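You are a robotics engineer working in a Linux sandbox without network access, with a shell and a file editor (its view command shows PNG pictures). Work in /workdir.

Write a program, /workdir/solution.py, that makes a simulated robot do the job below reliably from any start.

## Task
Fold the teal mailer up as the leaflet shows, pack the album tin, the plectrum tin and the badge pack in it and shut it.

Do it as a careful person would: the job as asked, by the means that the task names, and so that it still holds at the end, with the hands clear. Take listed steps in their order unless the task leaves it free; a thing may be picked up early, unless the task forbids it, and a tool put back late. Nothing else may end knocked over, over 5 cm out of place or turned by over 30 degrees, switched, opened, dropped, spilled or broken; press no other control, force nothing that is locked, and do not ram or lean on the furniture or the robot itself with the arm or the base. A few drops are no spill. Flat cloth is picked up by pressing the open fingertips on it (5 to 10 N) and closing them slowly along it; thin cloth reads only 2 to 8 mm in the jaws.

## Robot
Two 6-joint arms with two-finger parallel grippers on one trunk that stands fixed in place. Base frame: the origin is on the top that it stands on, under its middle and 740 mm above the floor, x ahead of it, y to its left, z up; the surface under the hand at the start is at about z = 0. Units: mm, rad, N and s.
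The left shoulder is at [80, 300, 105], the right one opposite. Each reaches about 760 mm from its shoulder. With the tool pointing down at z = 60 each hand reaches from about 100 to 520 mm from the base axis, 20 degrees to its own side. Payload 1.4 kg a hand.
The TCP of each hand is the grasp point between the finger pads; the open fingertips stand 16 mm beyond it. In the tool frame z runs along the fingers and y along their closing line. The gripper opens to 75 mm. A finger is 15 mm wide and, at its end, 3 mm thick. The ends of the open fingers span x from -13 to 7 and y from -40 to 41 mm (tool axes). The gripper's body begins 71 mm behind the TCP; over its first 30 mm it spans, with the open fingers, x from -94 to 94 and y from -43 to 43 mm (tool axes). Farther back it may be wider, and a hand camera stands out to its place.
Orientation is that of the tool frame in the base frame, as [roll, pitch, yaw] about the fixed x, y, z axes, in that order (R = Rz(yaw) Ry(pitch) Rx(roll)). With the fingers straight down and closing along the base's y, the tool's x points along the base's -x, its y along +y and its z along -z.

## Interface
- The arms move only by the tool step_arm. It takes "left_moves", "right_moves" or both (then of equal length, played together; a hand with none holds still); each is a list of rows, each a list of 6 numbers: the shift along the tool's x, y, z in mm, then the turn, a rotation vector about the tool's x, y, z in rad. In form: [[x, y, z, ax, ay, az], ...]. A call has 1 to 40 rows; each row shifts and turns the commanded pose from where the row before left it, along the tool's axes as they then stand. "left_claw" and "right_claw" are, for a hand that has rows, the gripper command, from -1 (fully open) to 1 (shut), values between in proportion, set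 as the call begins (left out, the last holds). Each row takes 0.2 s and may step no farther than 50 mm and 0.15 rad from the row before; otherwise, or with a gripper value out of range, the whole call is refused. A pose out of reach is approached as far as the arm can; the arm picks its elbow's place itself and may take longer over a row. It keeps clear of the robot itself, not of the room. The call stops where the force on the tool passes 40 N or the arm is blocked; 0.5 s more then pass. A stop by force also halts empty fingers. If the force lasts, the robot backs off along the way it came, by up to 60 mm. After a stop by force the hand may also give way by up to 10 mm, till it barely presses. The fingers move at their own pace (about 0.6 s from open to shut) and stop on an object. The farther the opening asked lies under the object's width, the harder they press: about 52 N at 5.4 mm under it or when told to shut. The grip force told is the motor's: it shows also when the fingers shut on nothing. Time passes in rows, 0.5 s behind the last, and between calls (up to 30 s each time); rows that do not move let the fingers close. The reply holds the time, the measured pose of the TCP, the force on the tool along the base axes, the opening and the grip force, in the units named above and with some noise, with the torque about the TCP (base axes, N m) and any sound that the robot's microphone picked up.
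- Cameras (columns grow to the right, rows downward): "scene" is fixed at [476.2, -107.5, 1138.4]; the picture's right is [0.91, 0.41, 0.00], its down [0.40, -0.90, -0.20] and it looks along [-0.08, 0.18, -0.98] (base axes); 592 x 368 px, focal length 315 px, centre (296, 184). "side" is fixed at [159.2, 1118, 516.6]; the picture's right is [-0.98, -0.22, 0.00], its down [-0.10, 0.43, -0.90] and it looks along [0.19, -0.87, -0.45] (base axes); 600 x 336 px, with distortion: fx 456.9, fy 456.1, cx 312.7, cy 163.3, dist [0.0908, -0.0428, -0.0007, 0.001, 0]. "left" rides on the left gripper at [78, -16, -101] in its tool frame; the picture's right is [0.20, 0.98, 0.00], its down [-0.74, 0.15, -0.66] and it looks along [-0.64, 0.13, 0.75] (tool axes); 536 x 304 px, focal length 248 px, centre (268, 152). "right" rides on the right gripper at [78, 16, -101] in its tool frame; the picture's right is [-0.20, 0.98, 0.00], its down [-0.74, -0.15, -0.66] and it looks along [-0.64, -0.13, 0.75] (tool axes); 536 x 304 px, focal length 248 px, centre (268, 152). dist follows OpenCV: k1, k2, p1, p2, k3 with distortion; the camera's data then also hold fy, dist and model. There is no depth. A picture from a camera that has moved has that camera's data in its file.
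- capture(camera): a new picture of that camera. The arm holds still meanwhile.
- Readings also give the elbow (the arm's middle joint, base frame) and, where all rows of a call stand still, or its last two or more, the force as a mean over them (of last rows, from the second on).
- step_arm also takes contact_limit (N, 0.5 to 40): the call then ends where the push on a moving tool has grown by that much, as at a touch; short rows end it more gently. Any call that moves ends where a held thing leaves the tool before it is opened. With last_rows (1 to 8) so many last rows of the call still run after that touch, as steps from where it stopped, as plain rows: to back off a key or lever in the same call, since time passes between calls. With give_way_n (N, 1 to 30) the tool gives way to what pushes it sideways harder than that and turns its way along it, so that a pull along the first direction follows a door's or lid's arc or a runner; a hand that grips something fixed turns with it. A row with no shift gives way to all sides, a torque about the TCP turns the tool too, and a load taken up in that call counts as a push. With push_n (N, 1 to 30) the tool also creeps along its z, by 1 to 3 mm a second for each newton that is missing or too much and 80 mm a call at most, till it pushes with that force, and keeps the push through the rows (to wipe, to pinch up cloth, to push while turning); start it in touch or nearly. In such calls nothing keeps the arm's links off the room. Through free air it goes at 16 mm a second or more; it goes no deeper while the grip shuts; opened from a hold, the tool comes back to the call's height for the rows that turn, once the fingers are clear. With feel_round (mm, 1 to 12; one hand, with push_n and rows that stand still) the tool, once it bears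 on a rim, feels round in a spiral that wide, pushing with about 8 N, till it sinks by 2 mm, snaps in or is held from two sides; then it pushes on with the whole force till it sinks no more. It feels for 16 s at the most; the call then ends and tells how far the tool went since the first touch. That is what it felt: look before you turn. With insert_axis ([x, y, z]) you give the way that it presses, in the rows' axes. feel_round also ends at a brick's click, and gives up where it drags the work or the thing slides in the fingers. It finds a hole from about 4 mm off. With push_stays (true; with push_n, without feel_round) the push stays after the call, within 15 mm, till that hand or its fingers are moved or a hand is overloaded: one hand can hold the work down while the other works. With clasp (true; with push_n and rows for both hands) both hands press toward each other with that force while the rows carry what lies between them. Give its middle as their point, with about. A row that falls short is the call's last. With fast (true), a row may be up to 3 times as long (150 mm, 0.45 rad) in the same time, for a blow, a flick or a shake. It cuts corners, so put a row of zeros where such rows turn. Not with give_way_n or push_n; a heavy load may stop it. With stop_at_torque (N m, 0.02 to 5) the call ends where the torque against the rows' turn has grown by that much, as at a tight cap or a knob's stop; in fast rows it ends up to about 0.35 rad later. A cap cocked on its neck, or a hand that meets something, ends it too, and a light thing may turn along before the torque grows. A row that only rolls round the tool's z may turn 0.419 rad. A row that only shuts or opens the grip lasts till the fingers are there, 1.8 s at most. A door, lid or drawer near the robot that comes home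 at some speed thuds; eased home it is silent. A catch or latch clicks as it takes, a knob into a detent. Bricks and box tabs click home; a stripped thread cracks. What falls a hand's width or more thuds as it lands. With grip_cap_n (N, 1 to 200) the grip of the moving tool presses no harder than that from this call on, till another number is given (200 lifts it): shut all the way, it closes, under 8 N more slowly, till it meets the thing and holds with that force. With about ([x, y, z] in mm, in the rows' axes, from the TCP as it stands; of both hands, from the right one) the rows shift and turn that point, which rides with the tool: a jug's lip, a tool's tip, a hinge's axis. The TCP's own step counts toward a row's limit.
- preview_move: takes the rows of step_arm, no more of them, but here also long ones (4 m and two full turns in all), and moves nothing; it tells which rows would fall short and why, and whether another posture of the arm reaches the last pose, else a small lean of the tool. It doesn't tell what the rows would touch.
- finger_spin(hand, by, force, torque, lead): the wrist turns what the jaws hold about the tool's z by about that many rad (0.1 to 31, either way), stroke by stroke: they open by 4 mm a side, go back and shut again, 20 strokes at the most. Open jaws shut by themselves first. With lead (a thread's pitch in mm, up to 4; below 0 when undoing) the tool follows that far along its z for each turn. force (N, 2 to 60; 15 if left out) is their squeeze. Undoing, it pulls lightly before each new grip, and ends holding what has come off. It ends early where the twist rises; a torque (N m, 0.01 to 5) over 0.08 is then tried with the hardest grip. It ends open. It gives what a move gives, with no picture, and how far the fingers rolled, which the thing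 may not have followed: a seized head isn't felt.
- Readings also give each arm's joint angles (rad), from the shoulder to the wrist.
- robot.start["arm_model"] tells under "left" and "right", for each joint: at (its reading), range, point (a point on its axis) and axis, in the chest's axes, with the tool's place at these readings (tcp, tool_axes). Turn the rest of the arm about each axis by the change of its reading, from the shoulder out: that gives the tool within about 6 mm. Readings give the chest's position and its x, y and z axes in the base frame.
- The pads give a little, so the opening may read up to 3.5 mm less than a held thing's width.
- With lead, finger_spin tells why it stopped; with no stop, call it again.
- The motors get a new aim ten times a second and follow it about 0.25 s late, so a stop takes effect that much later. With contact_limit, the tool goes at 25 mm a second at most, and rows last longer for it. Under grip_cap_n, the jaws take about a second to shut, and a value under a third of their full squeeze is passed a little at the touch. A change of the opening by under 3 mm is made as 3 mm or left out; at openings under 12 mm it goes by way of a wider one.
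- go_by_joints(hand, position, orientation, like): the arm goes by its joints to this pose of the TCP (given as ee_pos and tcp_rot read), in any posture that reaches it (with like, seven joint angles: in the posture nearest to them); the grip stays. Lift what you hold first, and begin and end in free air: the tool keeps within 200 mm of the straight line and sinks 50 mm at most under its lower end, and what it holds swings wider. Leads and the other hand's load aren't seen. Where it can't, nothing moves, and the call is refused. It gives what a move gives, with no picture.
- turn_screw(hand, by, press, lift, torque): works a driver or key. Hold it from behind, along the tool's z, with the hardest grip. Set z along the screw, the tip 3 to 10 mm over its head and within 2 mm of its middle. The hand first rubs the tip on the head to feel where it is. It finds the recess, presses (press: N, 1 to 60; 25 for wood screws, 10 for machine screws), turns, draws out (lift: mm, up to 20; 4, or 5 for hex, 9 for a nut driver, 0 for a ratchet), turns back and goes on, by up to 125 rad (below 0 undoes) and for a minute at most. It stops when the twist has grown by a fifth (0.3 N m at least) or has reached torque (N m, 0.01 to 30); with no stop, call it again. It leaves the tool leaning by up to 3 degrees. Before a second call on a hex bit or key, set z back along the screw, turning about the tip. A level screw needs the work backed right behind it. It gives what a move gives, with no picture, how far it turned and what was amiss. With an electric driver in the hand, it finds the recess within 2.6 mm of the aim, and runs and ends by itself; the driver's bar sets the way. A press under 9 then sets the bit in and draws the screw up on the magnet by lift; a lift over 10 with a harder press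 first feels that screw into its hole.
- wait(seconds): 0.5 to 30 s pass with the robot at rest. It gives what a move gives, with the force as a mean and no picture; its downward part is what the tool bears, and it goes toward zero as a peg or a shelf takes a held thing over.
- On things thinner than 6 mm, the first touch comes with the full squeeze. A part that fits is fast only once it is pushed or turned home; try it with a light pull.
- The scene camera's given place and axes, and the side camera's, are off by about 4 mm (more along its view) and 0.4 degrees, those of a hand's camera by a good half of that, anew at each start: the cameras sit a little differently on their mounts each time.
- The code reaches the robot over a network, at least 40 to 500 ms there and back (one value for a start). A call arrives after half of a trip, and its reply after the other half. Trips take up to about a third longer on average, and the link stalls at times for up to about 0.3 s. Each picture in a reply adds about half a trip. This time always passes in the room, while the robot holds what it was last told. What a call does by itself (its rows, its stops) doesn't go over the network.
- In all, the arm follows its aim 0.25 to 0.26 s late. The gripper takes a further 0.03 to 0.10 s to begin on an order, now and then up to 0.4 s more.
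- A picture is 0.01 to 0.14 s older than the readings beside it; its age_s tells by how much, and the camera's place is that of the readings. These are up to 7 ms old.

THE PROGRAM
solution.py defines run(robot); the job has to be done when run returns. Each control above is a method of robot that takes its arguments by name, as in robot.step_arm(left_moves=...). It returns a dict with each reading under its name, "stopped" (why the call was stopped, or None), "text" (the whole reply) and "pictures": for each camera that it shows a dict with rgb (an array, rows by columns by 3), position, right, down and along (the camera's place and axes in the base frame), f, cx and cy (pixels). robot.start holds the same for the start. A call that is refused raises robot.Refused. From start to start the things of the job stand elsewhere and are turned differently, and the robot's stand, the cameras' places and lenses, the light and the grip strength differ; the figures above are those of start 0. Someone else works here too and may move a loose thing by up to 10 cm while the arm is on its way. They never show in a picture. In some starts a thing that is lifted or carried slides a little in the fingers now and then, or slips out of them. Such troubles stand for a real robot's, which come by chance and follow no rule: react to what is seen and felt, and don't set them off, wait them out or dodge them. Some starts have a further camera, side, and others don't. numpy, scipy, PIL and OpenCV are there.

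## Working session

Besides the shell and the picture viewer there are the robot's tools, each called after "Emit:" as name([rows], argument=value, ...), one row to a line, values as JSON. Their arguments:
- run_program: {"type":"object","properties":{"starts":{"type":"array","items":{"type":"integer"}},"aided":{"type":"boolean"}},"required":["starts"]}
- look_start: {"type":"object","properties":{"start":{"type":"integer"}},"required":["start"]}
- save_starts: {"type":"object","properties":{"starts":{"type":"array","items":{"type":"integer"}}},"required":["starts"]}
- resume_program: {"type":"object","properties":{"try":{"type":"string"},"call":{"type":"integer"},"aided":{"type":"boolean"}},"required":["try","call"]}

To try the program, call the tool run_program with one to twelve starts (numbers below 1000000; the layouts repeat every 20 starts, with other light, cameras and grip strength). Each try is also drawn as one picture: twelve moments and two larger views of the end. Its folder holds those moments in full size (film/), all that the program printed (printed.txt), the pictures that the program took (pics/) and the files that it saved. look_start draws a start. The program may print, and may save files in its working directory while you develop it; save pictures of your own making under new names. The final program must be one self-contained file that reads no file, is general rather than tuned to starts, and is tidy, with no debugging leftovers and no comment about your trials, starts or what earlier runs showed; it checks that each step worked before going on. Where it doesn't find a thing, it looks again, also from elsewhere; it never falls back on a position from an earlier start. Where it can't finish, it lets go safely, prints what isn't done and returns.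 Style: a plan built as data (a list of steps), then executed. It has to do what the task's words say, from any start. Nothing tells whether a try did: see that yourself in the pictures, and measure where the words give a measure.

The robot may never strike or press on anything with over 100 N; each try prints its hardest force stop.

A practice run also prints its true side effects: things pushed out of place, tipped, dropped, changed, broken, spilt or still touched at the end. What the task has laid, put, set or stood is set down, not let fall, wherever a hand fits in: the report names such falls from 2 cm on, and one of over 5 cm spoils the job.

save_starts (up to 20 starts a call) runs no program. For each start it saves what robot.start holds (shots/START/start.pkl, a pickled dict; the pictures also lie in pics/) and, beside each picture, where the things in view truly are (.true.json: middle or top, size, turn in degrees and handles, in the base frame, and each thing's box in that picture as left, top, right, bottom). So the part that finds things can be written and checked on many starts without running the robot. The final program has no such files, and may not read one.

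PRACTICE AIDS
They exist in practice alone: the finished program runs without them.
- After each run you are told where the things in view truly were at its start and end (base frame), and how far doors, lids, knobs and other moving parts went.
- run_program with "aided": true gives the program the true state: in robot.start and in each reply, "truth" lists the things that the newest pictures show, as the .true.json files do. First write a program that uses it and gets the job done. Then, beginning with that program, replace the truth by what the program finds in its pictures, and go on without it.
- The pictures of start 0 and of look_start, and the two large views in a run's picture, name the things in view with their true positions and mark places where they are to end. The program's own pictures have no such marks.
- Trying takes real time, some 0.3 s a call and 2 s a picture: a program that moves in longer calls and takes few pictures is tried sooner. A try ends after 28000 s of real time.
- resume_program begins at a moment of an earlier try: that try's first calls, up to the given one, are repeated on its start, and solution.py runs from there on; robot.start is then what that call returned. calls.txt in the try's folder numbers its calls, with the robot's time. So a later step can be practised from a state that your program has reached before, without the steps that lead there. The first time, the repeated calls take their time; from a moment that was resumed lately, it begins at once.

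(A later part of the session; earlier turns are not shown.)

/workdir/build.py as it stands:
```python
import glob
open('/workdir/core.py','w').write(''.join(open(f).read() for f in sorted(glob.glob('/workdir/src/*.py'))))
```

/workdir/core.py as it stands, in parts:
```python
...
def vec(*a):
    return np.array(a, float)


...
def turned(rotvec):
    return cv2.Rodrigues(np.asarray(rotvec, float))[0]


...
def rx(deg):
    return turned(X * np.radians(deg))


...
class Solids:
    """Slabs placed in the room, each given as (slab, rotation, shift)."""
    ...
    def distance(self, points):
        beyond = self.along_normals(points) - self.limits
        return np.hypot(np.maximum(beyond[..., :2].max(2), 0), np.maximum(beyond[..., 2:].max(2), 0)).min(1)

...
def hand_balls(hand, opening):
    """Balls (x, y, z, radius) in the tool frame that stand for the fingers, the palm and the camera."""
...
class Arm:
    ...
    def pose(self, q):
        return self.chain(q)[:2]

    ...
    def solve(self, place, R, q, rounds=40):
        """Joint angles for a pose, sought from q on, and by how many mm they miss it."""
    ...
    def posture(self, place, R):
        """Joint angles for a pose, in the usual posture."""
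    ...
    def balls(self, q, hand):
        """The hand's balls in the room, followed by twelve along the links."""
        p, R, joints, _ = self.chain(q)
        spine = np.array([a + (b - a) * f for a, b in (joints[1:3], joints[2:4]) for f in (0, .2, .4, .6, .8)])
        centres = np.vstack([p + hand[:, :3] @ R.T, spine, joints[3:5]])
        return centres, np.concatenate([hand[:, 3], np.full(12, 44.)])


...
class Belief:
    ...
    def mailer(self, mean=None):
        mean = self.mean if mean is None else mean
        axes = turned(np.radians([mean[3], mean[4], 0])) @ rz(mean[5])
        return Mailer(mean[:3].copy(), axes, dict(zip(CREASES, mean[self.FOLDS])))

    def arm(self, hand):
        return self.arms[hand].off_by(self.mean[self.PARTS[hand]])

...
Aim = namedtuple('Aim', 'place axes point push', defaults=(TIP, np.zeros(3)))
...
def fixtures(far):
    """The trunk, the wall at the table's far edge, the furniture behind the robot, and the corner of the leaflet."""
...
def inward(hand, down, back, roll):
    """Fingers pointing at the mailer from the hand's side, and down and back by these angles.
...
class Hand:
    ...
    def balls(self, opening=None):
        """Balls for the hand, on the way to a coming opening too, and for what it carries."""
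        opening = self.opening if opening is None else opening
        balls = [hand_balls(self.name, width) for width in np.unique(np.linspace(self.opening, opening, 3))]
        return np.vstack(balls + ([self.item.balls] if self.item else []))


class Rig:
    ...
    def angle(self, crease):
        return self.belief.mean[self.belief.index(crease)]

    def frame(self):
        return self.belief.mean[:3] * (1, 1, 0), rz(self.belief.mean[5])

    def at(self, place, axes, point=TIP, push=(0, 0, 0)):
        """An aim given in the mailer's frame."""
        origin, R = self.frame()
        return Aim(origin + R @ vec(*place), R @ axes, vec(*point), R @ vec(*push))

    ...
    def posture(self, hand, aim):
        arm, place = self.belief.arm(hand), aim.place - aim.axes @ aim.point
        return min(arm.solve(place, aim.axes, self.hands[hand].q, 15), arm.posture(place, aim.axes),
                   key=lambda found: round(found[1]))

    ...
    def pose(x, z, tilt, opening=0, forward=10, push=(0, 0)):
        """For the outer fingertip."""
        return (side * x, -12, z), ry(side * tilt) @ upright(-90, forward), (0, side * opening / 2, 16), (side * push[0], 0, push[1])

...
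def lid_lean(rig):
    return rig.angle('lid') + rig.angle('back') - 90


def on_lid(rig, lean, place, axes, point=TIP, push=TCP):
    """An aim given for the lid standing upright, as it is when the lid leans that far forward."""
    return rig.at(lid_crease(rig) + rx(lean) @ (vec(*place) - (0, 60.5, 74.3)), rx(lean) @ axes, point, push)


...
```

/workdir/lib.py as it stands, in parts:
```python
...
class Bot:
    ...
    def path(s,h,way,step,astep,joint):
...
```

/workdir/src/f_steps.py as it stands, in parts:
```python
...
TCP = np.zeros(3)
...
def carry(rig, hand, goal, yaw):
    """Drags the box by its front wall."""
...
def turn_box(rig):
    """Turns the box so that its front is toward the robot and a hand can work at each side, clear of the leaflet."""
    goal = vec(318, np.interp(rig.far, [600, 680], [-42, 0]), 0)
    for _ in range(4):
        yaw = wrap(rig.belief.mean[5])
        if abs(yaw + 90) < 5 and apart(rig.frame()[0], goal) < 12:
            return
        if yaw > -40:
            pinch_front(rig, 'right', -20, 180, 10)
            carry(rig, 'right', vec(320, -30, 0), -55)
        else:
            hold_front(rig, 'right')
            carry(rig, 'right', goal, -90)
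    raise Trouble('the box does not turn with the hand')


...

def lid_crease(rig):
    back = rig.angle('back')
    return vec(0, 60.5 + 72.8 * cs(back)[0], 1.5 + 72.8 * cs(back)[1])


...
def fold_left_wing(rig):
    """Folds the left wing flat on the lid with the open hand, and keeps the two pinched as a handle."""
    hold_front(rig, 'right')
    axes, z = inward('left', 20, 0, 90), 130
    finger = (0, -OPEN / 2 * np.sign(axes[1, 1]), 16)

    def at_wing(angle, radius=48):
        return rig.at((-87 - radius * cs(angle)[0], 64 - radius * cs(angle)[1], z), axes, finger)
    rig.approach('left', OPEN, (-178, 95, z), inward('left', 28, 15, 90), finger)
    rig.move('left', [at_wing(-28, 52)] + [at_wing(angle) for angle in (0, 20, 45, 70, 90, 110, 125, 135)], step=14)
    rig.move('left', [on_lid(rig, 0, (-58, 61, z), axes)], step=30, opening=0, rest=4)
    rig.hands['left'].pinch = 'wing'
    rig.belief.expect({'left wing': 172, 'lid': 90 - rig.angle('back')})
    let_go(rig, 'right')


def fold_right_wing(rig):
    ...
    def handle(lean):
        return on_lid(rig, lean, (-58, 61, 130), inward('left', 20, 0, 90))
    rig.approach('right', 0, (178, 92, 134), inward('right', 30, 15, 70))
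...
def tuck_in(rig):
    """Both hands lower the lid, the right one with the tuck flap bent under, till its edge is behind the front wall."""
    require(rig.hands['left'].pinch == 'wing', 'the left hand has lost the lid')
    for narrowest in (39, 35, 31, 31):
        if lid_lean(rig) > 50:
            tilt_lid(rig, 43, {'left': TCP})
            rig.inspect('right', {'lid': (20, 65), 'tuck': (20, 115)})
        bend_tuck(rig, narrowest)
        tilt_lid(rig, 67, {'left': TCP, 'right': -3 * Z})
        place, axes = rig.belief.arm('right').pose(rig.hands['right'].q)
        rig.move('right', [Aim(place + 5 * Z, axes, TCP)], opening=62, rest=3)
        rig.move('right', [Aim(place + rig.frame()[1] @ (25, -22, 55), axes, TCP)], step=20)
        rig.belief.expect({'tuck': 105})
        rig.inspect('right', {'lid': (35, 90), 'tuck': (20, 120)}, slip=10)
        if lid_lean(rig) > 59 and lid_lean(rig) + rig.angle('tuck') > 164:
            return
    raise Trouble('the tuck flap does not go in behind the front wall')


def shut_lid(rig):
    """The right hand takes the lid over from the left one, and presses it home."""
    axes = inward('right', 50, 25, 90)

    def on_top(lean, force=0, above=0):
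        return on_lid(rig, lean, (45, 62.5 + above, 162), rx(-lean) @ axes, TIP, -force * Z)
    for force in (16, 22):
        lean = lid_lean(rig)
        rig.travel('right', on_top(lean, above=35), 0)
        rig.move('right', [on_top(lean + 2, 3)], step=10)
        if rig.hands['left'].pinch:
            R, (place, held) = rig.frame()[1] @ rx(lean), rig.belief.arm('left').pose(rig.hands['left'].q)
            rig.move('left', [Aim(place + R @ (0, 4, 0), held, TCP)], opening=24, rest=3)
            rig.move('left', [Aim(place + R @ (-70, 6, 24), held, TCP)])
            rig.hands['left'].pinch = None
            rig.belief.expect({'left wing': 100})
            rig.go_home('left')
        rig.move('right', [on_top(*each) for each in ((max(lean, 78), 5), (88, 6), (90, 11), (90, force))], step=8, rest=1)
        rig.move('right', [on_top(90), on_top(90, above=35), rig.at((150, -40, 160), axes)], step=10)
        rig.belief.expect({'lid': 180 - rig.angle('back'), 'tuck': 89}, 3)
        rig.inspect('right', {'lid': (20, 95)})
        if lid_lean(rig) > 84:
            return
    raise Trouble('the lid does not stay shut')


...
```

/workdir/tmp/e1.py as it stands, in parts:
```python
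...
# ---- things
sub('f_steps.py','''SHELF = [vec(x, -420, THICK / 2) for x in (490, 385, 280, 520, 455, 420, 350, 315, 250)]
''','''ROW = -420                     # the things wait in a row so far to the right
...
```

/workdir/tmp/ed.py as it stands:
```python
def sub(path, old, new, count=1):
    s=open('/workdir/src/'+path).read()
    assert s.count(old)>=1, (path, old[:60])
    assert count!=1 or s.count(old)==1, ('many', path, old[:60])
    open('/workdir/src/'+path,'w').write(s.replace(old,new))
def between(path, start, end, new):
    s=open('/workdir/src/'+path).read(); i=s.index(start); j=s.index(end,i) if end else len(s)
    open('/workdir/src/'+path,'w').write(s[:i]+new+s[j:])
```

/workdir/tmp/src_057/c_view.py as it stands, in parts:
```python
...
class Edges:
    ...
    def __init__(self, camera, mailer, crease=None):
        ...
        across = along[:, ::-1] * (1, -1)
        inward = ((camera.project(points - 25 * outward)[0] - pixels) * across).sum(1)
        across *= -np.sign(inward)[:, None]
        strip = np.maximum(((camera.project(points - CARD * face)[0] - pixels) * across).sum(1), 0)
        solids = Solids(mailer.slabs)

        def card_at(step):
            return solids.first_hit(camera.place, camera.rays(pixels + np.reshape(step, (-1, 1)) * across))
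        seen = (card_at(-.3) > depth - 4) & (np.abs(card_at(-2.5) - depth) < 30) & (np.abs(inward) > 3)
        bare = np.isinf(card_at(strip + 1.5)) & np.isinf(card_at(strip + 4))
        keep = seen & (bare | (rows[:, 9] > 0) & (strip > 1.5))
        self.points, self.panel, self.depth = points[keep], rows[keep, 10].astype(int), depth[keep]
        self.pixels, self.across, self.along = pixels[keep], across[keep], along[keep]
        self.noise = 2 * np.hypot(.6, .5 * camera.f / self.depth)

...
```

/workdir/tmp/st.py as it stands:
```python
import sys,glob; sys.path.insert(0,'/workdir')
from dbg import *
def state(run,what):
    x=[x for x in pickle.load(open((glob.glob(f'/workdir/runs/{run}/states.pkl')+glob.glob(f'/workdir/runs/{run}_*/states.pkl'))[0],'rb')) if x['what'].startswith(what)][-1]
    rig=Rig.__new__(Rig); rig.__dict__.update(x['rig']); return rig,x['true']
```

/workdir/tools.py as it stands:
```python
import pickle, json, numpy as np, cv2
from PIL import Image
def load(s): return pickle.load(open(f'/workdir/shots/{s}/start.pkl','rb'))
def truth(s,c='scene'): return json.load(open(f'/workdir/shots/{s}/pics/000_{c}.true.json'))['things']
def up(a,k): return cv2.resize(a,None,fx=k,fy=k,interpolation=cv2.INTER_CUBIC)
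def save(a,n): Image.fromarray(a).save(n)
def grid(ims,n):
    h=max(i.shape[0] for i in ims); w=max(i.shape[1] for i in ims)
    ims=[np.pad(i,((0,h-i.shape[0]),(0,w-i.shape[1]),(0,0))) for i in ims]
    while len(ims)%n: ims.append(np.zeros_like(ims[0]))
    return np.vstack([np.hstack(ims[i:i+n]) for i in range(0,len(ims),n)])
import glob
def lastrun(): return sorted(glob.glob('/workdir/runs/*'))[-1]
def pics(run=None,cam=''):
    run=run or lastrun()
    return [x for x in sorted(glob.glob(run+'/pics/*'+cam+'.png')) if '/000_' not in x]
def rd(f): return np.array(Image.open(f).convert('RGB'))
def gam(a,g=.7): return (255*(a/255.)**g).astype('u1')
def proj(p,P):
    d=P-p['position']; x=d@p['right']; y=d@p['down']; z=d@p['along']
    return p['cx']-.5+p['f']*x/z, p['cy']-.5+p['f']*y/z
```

Emit:
resume_program(try="057_start20", call=470, aided=true)

```text
start 20: the program ran to its end; ended at 890 s after 37 calls; force stops 0; side effects: none; picture: runs/058_start20/film.png
truly, at the start (base frame, mm): teal mailer middle [213.0, 84.0, 2.0], turned -88.0 degrees; album tin middle [390.0, -226.0, 8.0], turned -145.0 degrees; teal mailer inside top [217.0, 84.0, 3.0], turned -88.0 degrees; plectrum tin middle [542.0, -287.0, 8.0], turned -101.0 degrees; badge pack middle [487.0, -135.0, 8.0], turned 1.0 degrees; teal mailer left lid wing middle [398.0, 205.0, 2.0], turned to 0.0 degrees (shut 90.0, open 0.0); teal mailer left back ear middle [302.0, 209.0, 2.0], turned to 0.0 degrees (shut 90.0, open 0.0); teal mailer left inner wall middle [205.0, 298.0, 2.0], turned to 0.0 degrees (shut 90.0, open 0.0); teal mailer left wall top middle [206.0, 259.0, 2.0], turned to 0.0 degrees (shut 90.0, open 0.0); teal mailer lid middle [402.0, 91.0, 2.0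], turned to -0.0 degrees (shut 90.0, open 0.0); teal mailer left outer wall middle [208.0, 219.0, 2.0], turned to -0.0 degrees (shut 90.0, open 0.0); teal mailer tuck flap middle [492.0, 94.0, 2.0], turned to -0.0 degrees (shut 90.0, open 0.0); teal mailer back wall middle [308.0, 87.0, 2.0], turned to -0.0 degrees (shut 90.0, open 0.0); teal mailer right inner wall middle [220.0, -130.0, 2.0], turned to 0.0 degrees (shut 90.0, open 0.0); teal mailer right lid wing middle [406.0, -23.0, 2.0], turned to 0.0 degrees (shut 90.0, open 0.0); teal mailer right wall top middle [219.0, -91.0, 2.0], turned to 0.0 degrees (shut 90.0, open 0.0)
truly, at the end (base frame, mm): teal mailer middle [317.0, 1.0, 2.0], turned -91.0 degrees; album tin middle [312.0, -1.0, 11.0], turned 179.0 degrees; teal mailer inside top [321.0, 1.0, 3.0], turned -91.0 degrees; plectrum tin middle [313.0, 0.0, 27.0], turned -1.0 degrees; badge pack middle [316.0, -1.0, 43.0], turned -1.0 degrees; teal mailer left wall top middle [318.0, 96.0, 75.0], turned to 81.0 degrees (shut 90.0, open 0.0); teal mailer right wall top middle [315.0, -94.0, 75.0], turned to 79.5 degrees (shut 90.0, open 0.0); mailer leaflet middle [629.0, 505.0, 133.0], turned -90.0 degrees; teal mailer left front ear middle [286.0, 97.0, 37.0], turned to 89.5 degrees (shut 90.0, open 0.0); teal mailer right outer wall middle [315.0, -97.0, 38.0], turned to 89.7 degrees (shut 90.0, open 0.0); teal mailer left outer wall middle [319.0, 100.0, 38.0], turned to 89.7 degrees (shut 90.0, open 0.0); teal mailer right inner wall middle [315.0, -90.0, 40.0], turned to 99.8 degrees (shut 90.0, open 0.0); teal mailer left inner wall middle [318.0, 93.0, 40.0], turned to 98.3 degrees (shut 90.0, open 0.0); teal mailer right lid wing middle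 [317.0, -86.0, 45.0], turned to 89.2 degrees (shut 90.0, open 0.0); teal mailer right back ear middle [347.0, -94.0, 36.0], turned to 89.5 degrees (shut 90.0, open 0.0); teal mailer left back ear middle [350.0, 96.0, 36.0], turned to 89.5 degrees (shut 90.0, open 0.0)
truly, parts that move: teal mailer left lid wing turns from 90 (shut) to 0 (open) degrees: 0 at the start, 0 to 172 on the way, 103.2 at the end; teal mailer left back ear turns from 90 (shut) to 0 (open) degrees: 0 at the start, -39.3 to 172 on the way, 89.5 at the end; teal mailer left inner wall turns from 90 (shut) to 0 (open) degrees: 0 at the start, 0 to 103.4 on the way, 98.3 at the end; teal mailer left wall top turns from 90 (shut) to 0 (open) degrees: 0 at the start, 0 to 98.2 on the way, 81 at the end; teal mailer lid turns from 90 (shut) to 0 (open) degrees: -0 at the start, -2 to 91.3 on the way, 91.3 at the end; teal mailer left outer wall turns from 90 (shut) to 0 (open) degrees: -0 at the start, -0.1 to 90.3 on the way, 89.7 at the end; teal mailer tuck flap turns from 90 (shut) to 0 (open) degrees: -0 at the start, -0 to 118.1 on the way, 88.4 at the end; teal mailer back wall turns from 90 (shut) to 0 (open) degrees: -0 at the start, -0 to 151.9 on the way, 91 at the end
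!494 the left hand cannot reach [291. 132. 112.].
507 F=89 B=91 L=91 T=88 lFE=90 lBE=90 lWg=103 lO=90 lW=81 lI=98 rFE=90 rBE=90 rWg=89 rO=90 rW=80 rI=100 @317,1,0,-91
```

Emit:
resume_program(try="057_start28", call=403, aided=true)

```text
start 28: the program ran to its end; ended at 798 s after 24 calls; force stops 0; side effects: none; picture: runs/059_start28/film.png
truly, at the start (base frame, mm): teal mailer middle [257.0, 158.0, 2.0], turned 8.0 degrees; album tin middle [126.0, -158.0, 8.0], turned 173.0 degrees; teal mailer inside top [257.0, 162.0, 3.0], turned 8.0 degrees; plectrum tin middle [274.0, -218.0, 8.0], turned 149.0 degrees; badge pack middle [250.0, -64.0, 8.0], turned -37.0 degrees; teal mailer right outer wall middle [391.0, 176.0, 2.0], turned to -0.0 degrees (shut 90.0, open 0.0); teal mailer right back ear middle [365.0, 267.0, 2.0], turned to 0.0 degrees (shut 90.0, open 0.0); teal mailer right wall top middle [431.0, 181.0, 2.0], turned to 0.0 degrees (shut 90.0, open 0.0); teal mailer right inner wall middle [470.0, 187.0, 2.0], turned to 0.0 degrees (shut 90.0, open 0.0); teal mailer right front ear middle [390.0, 81.0, 2.0], turned to -0.0 degrees (shut 90.0, open 0.0); teal mailer right lid wing middle [345.0, 361.0, 2.0], turned to 0.0 degrees (shut 90.0, open 0.0); teal mailer back wall middle [244.0, 252.0, 2.0], turned to -0.0 degrees (shut 90.0, open 0.0); teal mailer front wall middle [270.0, 63.0, 2.0], turned to 0.0 degrees (shut 90.0, open 0.0); teal mailer lid middle [232.0, 345.0, 2.0], turned to -0.0 degrees (shut 90.0, open 0.0); teal mailer left back ear middle [124.0, 235.0, 2.0], turned to 0.0 degrees (shut 90.0, open 0.0); teal mailer tuck flap middle [220.0, 435.0, 2.0], turned to -0.0 degrees (shut 90.0,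 open 0.0)
truly, at the end (base frame, mm): teal mailer middle [316.0, -58.0, 2.0], turned -88.0 degrees; album tin middle [312.0, -60.0, 11.0], turned -178.0 degrees; plectrum tin middle [315.0, -59.0, 27.0], turned -178.0 degrees; badge pack middle [297.0, -60.0, 43.0], turned 2.0 degrees; mailer leaflet middle [480.0, 555.0, 133.0], turned -90.0 degrees; teal mailer right wall top middle [319.0, -153.0, 75.0], turned to 80.0 degrees (shut 90.0, open 0.0); teal mailer right front ear middle [286.0, -154.0, 37.0], turned to 89.5 degrees (shut 90.0, open 0.0); teal mailer right outer wall middle [319.0, -156.0, 38.0], turned to 89.7 degrees (shut 90.0, open 0.0); teal mailer right inner wall middle [319.0, -149.0, 40.0], turned to 99.4 degrees (shut 90.0, open 0.0); teal mailer right lid wing middle [320.0, -145.0, 45.0], turned to 89.2 degrees (shut 90.0, open 0.0); teal mailer right back ear middle [351.0, -152.0, 36.0], turned to 89.5 degrees (shut 90.0, open 0.0); teal mailer lid middle [316.0, -58.0, 72.0], turned to 91.3 degrees (shut 90.0, open 0.0); teal mailer front wall middle [256.0, -60.0, 38.0], turned to 89.3 degrees (shut 90.0, open 0.0); teal mailer tuck flap middle [259.0, -60.0, 37.0], turned to 88.3 degrees (shut 90.0, open 0.0); teal mailer left wall top middle [313.0, 37.0, 75.0], turned to 81.4 degrees (shut 90.0, open 0.0); teal mailer left outer wall middle [313.0, 40.0, 38.0], turned to 89.7 degrees (shut 90.0, open 0.0)
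truly, parts that move: teal mailer right outer wall turns from 90 (shut) to 0 (open) degrees: -0 at the start, -0 to 90.3 on the way, 89.7 at the end; teal mailer right back ear turns from 90 (shut) to 0 (open) degrees: 0 at the start, -40.1 to 171.6 on the way, 89.5 at the end; teal mailer right wall top turns from 90 (shut) to 0 (open) degrees: 0 at the start, 0 to 98.3 on the way, 80 at the end; teal mailer right inner wall turns from 90 (shut) to 0 (open) degrees: 0 at the start, 0 to 112.2 on the way, 99.4 at the end; teal mailer right front ear turns from 90 (shut) to 0 (open) degrees: -0 at the start, -36.8 to 164.2 on the way, 89.5 at the end; teal mailer right lid wing turns from 90 (shut) to 0 (open) degrees: 0 at the start, 0 to 106.4 on the way, 89.2 at the end; teal mailer back wall turns from 90 (shut) to 0 (open) degrees: -0 at the start, -0 to 152.1 on the way, 91 at the end; teal mailer front wall turns from 90 (shut) to 0 (open) degrees: 0 at the start, -0.1 to 150.2 on the way, 89.3 at the end

427 F=89 B=91 L=91 T=88 lFE=90 lBE=90 lWg=103 lO=90 lW=81 lI=98 rFE=90 rBE=90 rWg=89 rO=90 rW=80 rI=99 @316,-58,0,-88
```

```bash
cd /workdir; ls runs | tail -3; for r in 058 059; do ./L $r | cut -c1-200; done
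```

```text
057_start34
058_start20
059_start28
470 ## tuck the flap in t=822 F=90 B=91 L=42 T=16 lFE=90 lBE=90 lWg=172 lO=90 lW=81 lI=98 rFE=90 rBE=90 rWg=88 rO=90 rW=80 rI=100 @324,-7,1,-87 09:42
471 bend_tuck>travel  r[24,-13,231] e[-1,-1,0] F[0,2,2] w75.0 
472 bend_tuck  r[29,-19,130] e[3,8,3] F[3,-5,3] L=45 T=75 @335,-1,0,-84
473 bend_tuck  r[27,-17,131] e[2,2,6] F[2,-3,4] w71.3 
474 bend_tuck  r[25,-14,127] e[0,2,5] F[0,3,4] w61.2 T=89
475 bend_tuck  r[25,-12,125] e[0,0,6] F[1,1,5] w55.0 T=98 @333,-2,0,-85
476 bend_tuck  r[25,-11,127] e[0,-1,9] F[0,2,7] w45.3 T=107
477 bend_tuck  r[25,-8,127] e[0,-2,10] F[1,1,7] w38.2 T=117 @332,-3,0,-83
478 tilt_lid  l[-59,12,90] e[-2,3,-5] F[0,2,4] r[26,-18,92] e[1,-1,5] F[-2,2,5] L=68 @335,-2,0,-83
479 tuck_in  r[26,-18,96] e[1,0,4] F[1,-2,-2] w61.6 T=105
480 tuck_in  r[52,-40,143] e[2,-1,0] F[1,2,-5] 
482   LOOK right d[-1,1,0.3] L:70/68(24,45/56) T:107/105(4,4/7?)
485   LOOK right d[-1,2,0.2] T:109/105(5,30/32?)
488   LOOK right d[-1,2,0.2] T:110/105(5,30/33?)
491   LOOK right d[-2,2,0.2] T:109/105(10,10/13)
491 ## shut the lid t=854 F=89 B=91 L=68 T=105 lFE=90 lBE=90 lWg=172 lO=90 lW=81 lI=98 rFE=90 rBE=90 rWg=89 rO=90 rW=80 rI=100 @335,-2,0,-83 09:44
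492 travel  r[45,-12,140] e[0,-2,-1] F[1,1,1] w0.0 
493 shut_lid  r[43,-16,108] e[-2,8,3] F[0,6,4] 
494 shut_lid  l[-54,-1,93] e[-2,-1,-6] F[-1,-1,-2] w24.2 lWg=162 @331,-3,0,-82
494 !! Trying to shut the lid: the left hand cannot reach [291. 132. 112.].
495 back_out  r[45,-17,127] e[0,-2,-2] F[1,-5,-2] L=60 lWg=146 @333,-7,0,-83
496 travel  r[45,-11,138] e[0,-1,-2] F[0,-2,-2] w0.0 
497 shut_lid  r[42,-14,110] e[-3,9,5] F[1,1,1] L=64 lWg=153
498 shut_lid  l[-53,0,94] e[-2,-1,-9] F[1,-1,-5] w24.2 
499 shut_lid  l[-119,-16,128] e[1,1,6] F[3,1,0] NEAR:lfore-behind-11 L=62 lWg=103 @319,3,0,-90
502 shut_lid  r[54,-35,70] e[9,-6,-6] F[1,2,20] L=91 T=88 @317,1,0,-91
503 shut_lid  r[151,-41,160] e[1,-1,0] F[0,-1,-3] 
505   LOOK right d[0,2,1.6] L:89/91(29,56/56)
505 ## take the hands away t=884 F=89 B=91 L=91 T=88 lFE=90 lBE=90 lWg=103 lO=90 lW=81 lI=98 rFE=90 rBE=90 rWg=89 rO=90 rW=80 rI=100 @317,1,0,-91 09:45
507 ## END t=890 cpu=8 F=89 B=91 L=91 T=88 lFE=90 lBE=90 lWg=103 lO=90 lW=81 lI=98 rFE=90 rBE=90 rWg=89 rO=90 rW=80 rI=100 @317,1,0,-91
403 ## tuck the flap in t=747 F=90 B=91 L=42 T=16 lFE=90 lBE=90 lWg=172 lO=90 lW=81 lI=98 rFE=90 rBE=90 rWg=88 rO=90 rW=80 rI=99 @318,-61,1,-89 10:13
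404 bend_tuck>travel  r[25,-13,229] e[0,-1,-3] F[-1,-3,-3] w75.1 
405 bend_tuck  r[29,-24,131] e[4,3,1] F[2,-5,3] L=45 T=72 @328,-55,0,-87
406 bend_tuck  r[27,-22,131] e[2,-2,5] F[2,-3,5] w71.3 
407 bend_tuck  r[25,-19,129] e[0,-1,6] F[1,2,7] w63.8 T=82
408 bend_tuck  r[25,-16,127] e[0,-2,6] F[0,2,6] w54.8 T=94 @326,-55,0,-87
409 bend_tuck  r[26,-12,125] e[1,-1,6] F[-2,2,6] w44.4 T=110
410 bend_tuck  r[25,-9,124] e[0,-2,5] F[1,1,7] w39.4 T=120
411 tilt_lid  l[-63,14,91] e[-5,3,-5] F[-2,3,4] r[26,-22,91] e[1,-3,3] F[-1,1,7] L=68
412 tuck_in  r[26,-21,93] e[1,-2,1] F[1,0,-2] w62.1 T=110
413 tuck_in  r[50,-44,143] e[0,-2,1] F[-2,0,-3] NEAR:rfore-behind-6 T=105
415   LOOK right d[-1,4,0.7] L:66/67(30,82/89) T:97/105(10,30/35)
415 ## shut the lid t=766 F=89 B=91 L=67 T=105 lFE=90 lBE=90 lWg=172 lO=90 lW=81 lI=98 rFE=90 rBE=90 rWg=89 rO=90 rW=80 rI=99 @326,-56,0,-88 10:14
416 travel  r[28,-21,155] e[2,-1,-2] F[0,-3,-4] NEAR:rfore-behind-4 
417 travel  r[44,-11,142] e[-1,-2,1] F[-1,2,0] w0.0 
418 shut_lid  r[44,-20,110] e[-1,3,3] F[0,6,6] 
419 shut_lid  l[-56,5,94] e[-2,0,-6] F[0,0,-4] w23.8 lWg=162 @322,-58,0,-88
420 shut_lid  l[-124,-18,111] e[0,-1,0] F[5,3,-2] lWg=103 @319,-55,0,-87
422 shut_lid  r[54,-39,67] e[9,-10,-9] F[1,2,18] L=91 T=88 @316,-59,0,-88
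423 shut_lid  r[151,-42,158] e[1,-2,-2] F[-2,-2,-3] 
425   LOOK right d[2,4,0.4] L:85/91(53,82/85)
425 ## take the hands away t=792 F=89 B=91 L=91 T=88 lFE=90 lBE=90 lWg=103 lO=90 lW=81 lI=98 rFE=90 rBE=90 rWg=89 rO=90 rW=80 rI=99 @316,-58,0,-88 10:15
427 ## END t=798 cpu=4 F=89 B=91 L=91 T=88 lFE=90 lBE=90 lWg=103 lO=90 lW=81 lI=98 rFE=90 rBE=90 rWg=89 rO=90 rW=80 rI=99 @316,-58,0,-88
```

```bash
cd /workdir; ./V 059 425 415
```

```text
(no output)
```

View /workdir/tmp/v.png

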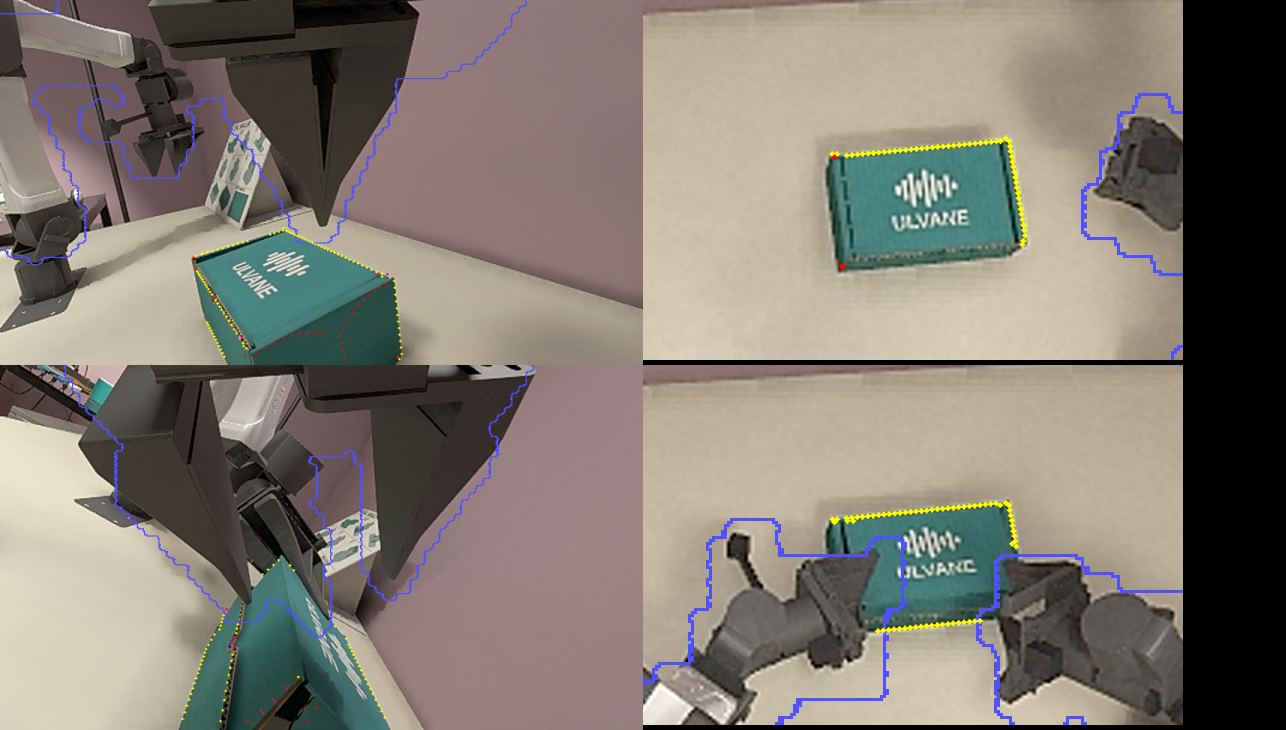

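```bash
cd /workdir; cat > tmp/tw.py <<'EOF'
import sys; sys.path.insert(0,'/workdir'); sys.path.insert(0,'/workdir/tmp')
from st import *
import dev
for run in ('058','059'):
  rig,true=state(run,'shut the')
  for H in rig.hands.values(): H.__dict__.setdefault('clicks',0)
  lean=lid_lean(rig); arm=rig.belief.arm('left'); q=rig.hands['left'].q; R=rig.frame()[1]@rx(lean); place,held=arm.pose(q)
  print(run,round(lean),'now',np.minimum(q-arm.range[:,0],arm.range[:,1]-q).round(2), q.round(2))
  for d,t in (((-70,6,24),0),((-60,5,0),0),((-60,5,0),-15),((-60,5,0),15),((-60,5,-8),-20),((-60,5,-8),20)):
    q1,m=arm.solve(place+R@d,turned(R@Y*np.radians(t))@held,q); c,r=arm.balls(q1,hand_balls('left',24))
    print(d,t,round(m,1),np.minimum(q1-arm.range[:,0],arm.range[:,1]-q1).round(2),round((Solids([rig.fixtures[2]]).distance(c)-r).min()),round((c[:,2]-r).min()), round((Solids(rig.belief.mailer().slabs).distance(c)-r).min()))
EOF
python tmp/tw.py
```

```text
058 69 now [2.5 1.4 0.1 0.4 0.9 0.7] [ 0.6 -0.2  3.  -1.1  0.9 -1.4]
(-70, 6, 24) 0 18.0 [2.8 0.8 0.  1.  0.6 0.6] -9 58 31
(-60, 5, 0) 0 2.8 [2.8 1.1 0.  0.7 0.6 0.6] 57 53 18
(-60, 5, 0) -15 0.0 [2.7 1.5 0.1 0.4 0.2 0.6] 140 40 17
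(-60, 5, 0) 15 3.3 [2.5 0.9 0.  0.9 1.1 0.7] 20 58 18
(-60, 5, -8) -20 0.1 [2.6 1.6 0.1 0.2 0.1 0.7] 162 33 15
(-60, 5, -8) 20 0.0 [2.4 0.9 0.  0.9 1.3 0.7] 32 58 15
059 68 now [2.3 1.6 0.2 0.3 1.  0.8] [ 0.7  0.   2.9 -1.2  1.  -1.3]
(-70, 6, 24) 0 0.0 [2.5 1.1 0.  0.6 0.8 0.7] 61 59 33
(-60, 5, 0) 0 0.0 [2.6 1.4 0.1 0.5 0.7 0.7] 111 53 19
(-60, 5, 0) -15 0.0 [2.7 1.6 0.1 0.1 0.3 0.8] 154 40 18
(-60, 5, 0) 15 0.0 [2.3 1.2 0.1 0.7 1.2 0.8] 82 59 19
(-60, 5, -8) -20 15.3 [2.8 1.8 0.2 0.  0.2 0.9] 154 22 14
(-60, 5, -8) 20 0.0 [2.3 1.2 0.1 0.7 1.4 0.8] 89 59 17
```

```bash
cd /workdir; cat > tmp/tw2.py <<'EOF'
import sys; sys.path.insert(0,'/workdir'); sys.path.insert(0,'/workdir/tmp')
from st import *
rig,true=state('059','shut the')
arm=rig.hands['left'].arm
for down,back in ((20,0),(12,0),(5,0)):
  for x,y,yaw in ((318,0,-90),(335,-2,-83),(318,-50,-87),(310,0,-84),(330,0,-95),(345,-10,-84)):
    rig.belief.mean[[0,1,5]]=x,y,yaw; o=[]; q=None
    for lean,dx in ((0,0),(22,0),(45,0),(67,0),(67,-58)):
        a=on_lid(rig,lean,(-58+dx,61,130),inward('left',down,back,90)); p=a.place-a.axes@TIP
        q,m=arm.posture(p,a.axes) if q is None else arm.solve(p,a.axes,q); M=np.minimum(q-arm.range[:,0],arm.range[:,1]-q); c,r=arm.balls(q,hand_balls('left',6))
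        o.append('J%d:%.2f%s t%d'%(M.argmin()+1,M.min(),' MISS%d'%m if m>1 else '',(c[:,2]-r).min()))
    print(down,(x,y,yaw),' | '.join(o))
EOF
python tmp/tw2.py
```

```text
20 (318, 0, -90) J5:0.40 t61 | J5:0.52 t61 | J3:0.35 t54 | J3:0.09 t45 | J3:0.05 t45
20 (335, -2, -83) J5:0.48 t61 | J3:0.63 t61 | J3:0.32 t54 | J3:0.08 t45 | J3:0.02 MISS14 t55
20 (318, -50, -87) J5:0.54 t61 | J3:0.67 t61 | J3:0.38 t54 | J3:0.17 t45 | J3:0.04 t45
20 (310, 0, -84) J5:0.48 t61 | J3:0.56 t61 | J3:0.26 t54 | J3:0.02 MISS3 t47 | J3:0.02 MISS47 t61
20 (330, 0, -95) J5:0.35 t61 | J5:0.43 t61 | J3:0.47 t54 | J3:0.19 t45 | J3:0.19 t45
20 (345, -10, -84) J5:0.48 t61 | J5:0.63 t61 | J3:0.38 t54 | J3:0.14 t45 | J3:0.04 t45
12 (318, 0, -90) J5:0.27 t51 | J5:0.36 t45 | J3:0.33 t40 | J3:0.12 t37 | J3:0.10 t37
12 (335, -2, -83) J5:0.37 t51 | J5:0.49 t45 | J3:0.29 t40 | J3:0.10 t37 | J3:0.02 t37
12 (318, -50, -87) J5:0.44 t51 | J5:0.58 t45 | J3:0.35 t40 | J3:0.18 t37 | J3:0.07 t37
12 (310, 0, -84) J5:0.36 t51 | J3:0.47 t45 | J3:0.22 t40 | J3:0.02 t37 | J3:0.02 MISS31 t61
12 (330, 0, -95) J5:0.21 t51 | J5:0.27 t45 | J5:0.33 t40 | J3:0.24 t37 | J5:0.14 t37
12 (345, -10, -84) J5:0.37 t51 | J5:0.48 t45 | J3:0.35 t40 | J3:0.16 t37 | J3:0.08 t37
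5 (318, 0, -90) J5:0.18 t34 | J5:0.24 t29 | J5:0.30 t28 | J4:0.15 t30 | J5:0.08 t30
5 (335, -2, -83) J5:0.30 t34 | J5:0.38 t29 | J3:0.28 t28 | J4:0.09 t30 | J3:0.07 t30
5 (318, -50, -87) J5:0.38 t34 | J5:0.47 t29 | J3:0.34 t28 | J4:0.10 t30 | J4:0.11 t30
5 (310, 0, -84) J5:0.29 t34 | J5:0.37 t29 | J3:0.20 t28 | J3:0.06 t30 | J3:0.02 MISS11 t38
5 (330, 0, -95) J5:0.11 t34 | J5:0.14 t29 | J5:0.18 t28 | J5:0.21 t30 | J5:0.02 MISS57 t1
5 (345, -10, -84) J5:0.30 t34 | J5:0.37 t29 | J3:0.33 t28 | J4:0.11 t30 | J3:0.13 t30
```

```bash
cd /workdir; cat > tmp/e2.py <<'EOF'
from ed import *
sub('f_steps.py',"np.interp(rig.far, [600, 680], [-42, 0])","np.interp(rig.far, [600, 680], [-42, -18])")
sub('f_steps.py',"goal = vec(318, np.interp","goal = vec(320, np.interp")
sub('f_steps.py',"if abs(yaw + 90) < 5 and","if abs(yaw + 92) < 5 and")
sub('f_steps.py',"carry(rig, 'right', goal, -90)","carry(rig, 'right', goal, -92)")
sub('f_steps.py',"def lid_crease(rig):","HANDLE = (-58, 61, 130), inward('left', 15, 0, 90)      # where the left hand pinches the upright lid and its wing\n\n\ndef lid_crease(rig):")
sub('f_steps.py',"    axes, z = inward('left', 20, 0, 90), 130\n","    (_, _, z), axes = HANDLE\n")
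sub('f_steps.py',"on_lid(rig, 0, (-58, 61, z), axes)","on_lid(rig, 0, *HANDLE)")
sub('f_steps.py',"on_lid(rig, lean, (-58, 61, 130), inward('left', 20, 0, 90))","on_lid(rig, lean, *HANDLE)")
sub('f_steps.py',"Aim(place + R @ (-70, 6, 24), held, TCP)","Aim(place + R @ (-58, 6, 0), turned(R @ Y * .2) @ held, TCP)")
sub('f_steps.py',"(25, -22, 55)","(45, -14, 48)")
sub('f_steps.py',"lid_lean(rig) > 59 and lid_lean(rig) + rig.angle('tuck') > 164","lid_lean(rig) > 61 and rig.angle('tuck') > 88")
sub('f_steps.py',"if lid_lean(rig) > 84:","if lid_lean(rig) > 81:")
sub('c_view.py',"card_at(-.3) > depth - 4","card_at(-.3) > depth - 2.3")
EOF
cd tmp && python e2.py && cd .. && python build.py && python tmp/fake.py "" 0 8 && grep -E "MARGIN|NEAR|GAP|TIGHT|!!|Error" /tmp/dry/log.txt | cut -c1-160 | tail -30
```

```text
381 

369 
165 fold_back  l[-48,7,27] e[0,-0,-0] F[-0,0,0] GAP-6 NEAR:lcam-rpalm5 
166 fold_back  l[-48,5,23] e[0,-0,0] F[-0,0,0] GAP2 NEAR:lcam-rpalm3 
167 fold_back  l[-48,160,85] e[0,-0,0] F[-0,0,0] NEAR:lcam-rpalm4 
192    TIGHT left {'leaflet': 3, 'leaflet2': 26} [439. 175.  75.]
193 sweep_finger>approach>travel  l[-185,115,65] e[0,-0,-0] F[-0,-0,0] w2.3 NEAR:lpalm-leaf3 
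196 sweep_finger  l[-56,64,25] e[-0,0,0] F[-0,-0,0] NEAR:lpalm-leaf-3 
208    TIGHT left {'other': 7, 'front': 28} [242.  40. 118.]
262    TIGHT right {'other': 6, 'front': 33} [252. -71. 119.]
300    TIGHT right {'other': -54, 'front': 37} [286. -17. 131.]
376 shut_lid  r[150,-40,160] e[-0,-0,-0] F[-0,0,0] NEAR:rfore-behind6 
111    TIGHT left {'other': -63, 'floor': 35} [307. -72.  55.]
142    TIGHT right {'pole': 4, 'other': 30} [165. -92.  55.]
143 hold_down>approach>travel  r[-160,15,40] e[-0,-0,-0] F[1,-0,0] w2.3 NEAR:rJ5-pole4 
146 hold_down  r[-160,15,3] e[0,-0,0] F[1,-0,0] NEAR:rJ5-pole4 
154 fold_back  l[-48,7,27] e[0,-0,-0] F[0,0,0] GAP-6 NEAR:lcam-rpalm5 
155 fold_back  l[-48,5,23] e[-0,-0,0] F[0,0,0] GAP2 NEAR:lcam-rpalm3 
156 fold_back  l[-48,160,85] e[0,0,-0] F[0,0,0] NEAR:lcam-rpalm4 
159 let_go  r[-160,15,63] e[-0,-0,0] F[1,-0,0] NEAR:rJ5-pole4 
160 pinch_front>approach>travel  r[-101,-92,102] e[0,-0,0] F[1,-0,0] NEAR:rJ5-pole7 
180    TIGHT left {'leaflet': 3, 'leaflet2': 18} [439. 151.  75.]
181 sweep_finger>approach>travel  l[-185,115,65] e[0,-0,-0] F[-0,-0,0] w2.3 NEAR:lpalm-leaf3 
184 sweep_finger  l[-56,64,25] e[-0,0,0] F[-0,-0,0] NEAR:lpalm-leaf-1 
196    TIGHT left {'other': 7, 'front': 28} [242.  16. 118.]
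239 roll_wall  r[80,-12,73] e[-0,0,0] F[0,1,0] NEAR:rfore-behind5 
250    TIGHT right {'other': 6, 'front': 33} [252. -95. 119.]
288    TIGHT right {'other': -55, 'front': 37} [286. -41. 130.]
354 tuck_in  r[70,-27,135] e[-0,-0,-0] F[0,1,0] NEAR:rfore-behind2 
357 travel  r[59,-15,159] e[-0,0,0] F[0,1,0] NEAR:rfore-behind5 
364 shut_lid  r[150,-40,160] e[-0,-0,0] F[0,1,0] NEAR:rfore-behind1 
368 go_home>travel  r[185,-25,157] e[0,-0,-0] F[0,1,0] NEAR:rfore-behind7 
```

```bash
cd /workdir; cat > tmp/e3.py <<'EOF'
from ed import *
sub('f_steps.py',"goal = vec(320, np.interp","goal = vec(318, np.interp")
sub('f_steps.py',"if abs(yaw + 92) < 5 and","if abs(yaw + 90) < 5 and")
sub('f_steps.py',"carry(rig, 'right', goal, -92)","carry(rig, 'right', goal, -90)")
sub('f_steps.py',"axes = inward('right', 50, 25, 90)","axes = inward('right', 52, 10, 90)")
sub('f_steps.py',"rig.at((150, -40, 160), axes)","rig.at((140, -20, 150), axes)")
EOF
cd tmp && python e3.py && cd .. && python build.py && python tmp/fake.py "" 0 8 && grep -E "MARGIN|NEAR|GAP|TIGHT|!!|Error" /tmp/dry/log.txt | grep -E "leaf|behind|MARGIN|!!"| cut -c1-160 | tail -30
```

```text
379 

369 
40    MARGIN right 0.03 [2.5 1.2 0.6 0.  1.1 0.7]
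196 sweep_finger  l[-56,64,25] e[-0,0,-0] F[-0,-0,0] NEAR:lpalm-leaf5 
368 travel  r[48,-24,160] e[0,-0,-0] F[-0,0,0] NEAR:rfore-behind6 
184 sweep_finger  l[-56,64,25] e[-0,-0,0] F[-0,0,0] NEAR:lpalm-leaf7 
213    MARGIN right 0.05 [2.6 1.7 1.3 0.1 0.7 0.3]
354 tuck_in  r[70,-27,135] e[0,-0,0] F[0,1,0] NEAR:rfore-behind-3 
357 travel  r[75,-7,183] e[-0,0,-0] F[0,1,0] NEAR:rfore-behind9 
```

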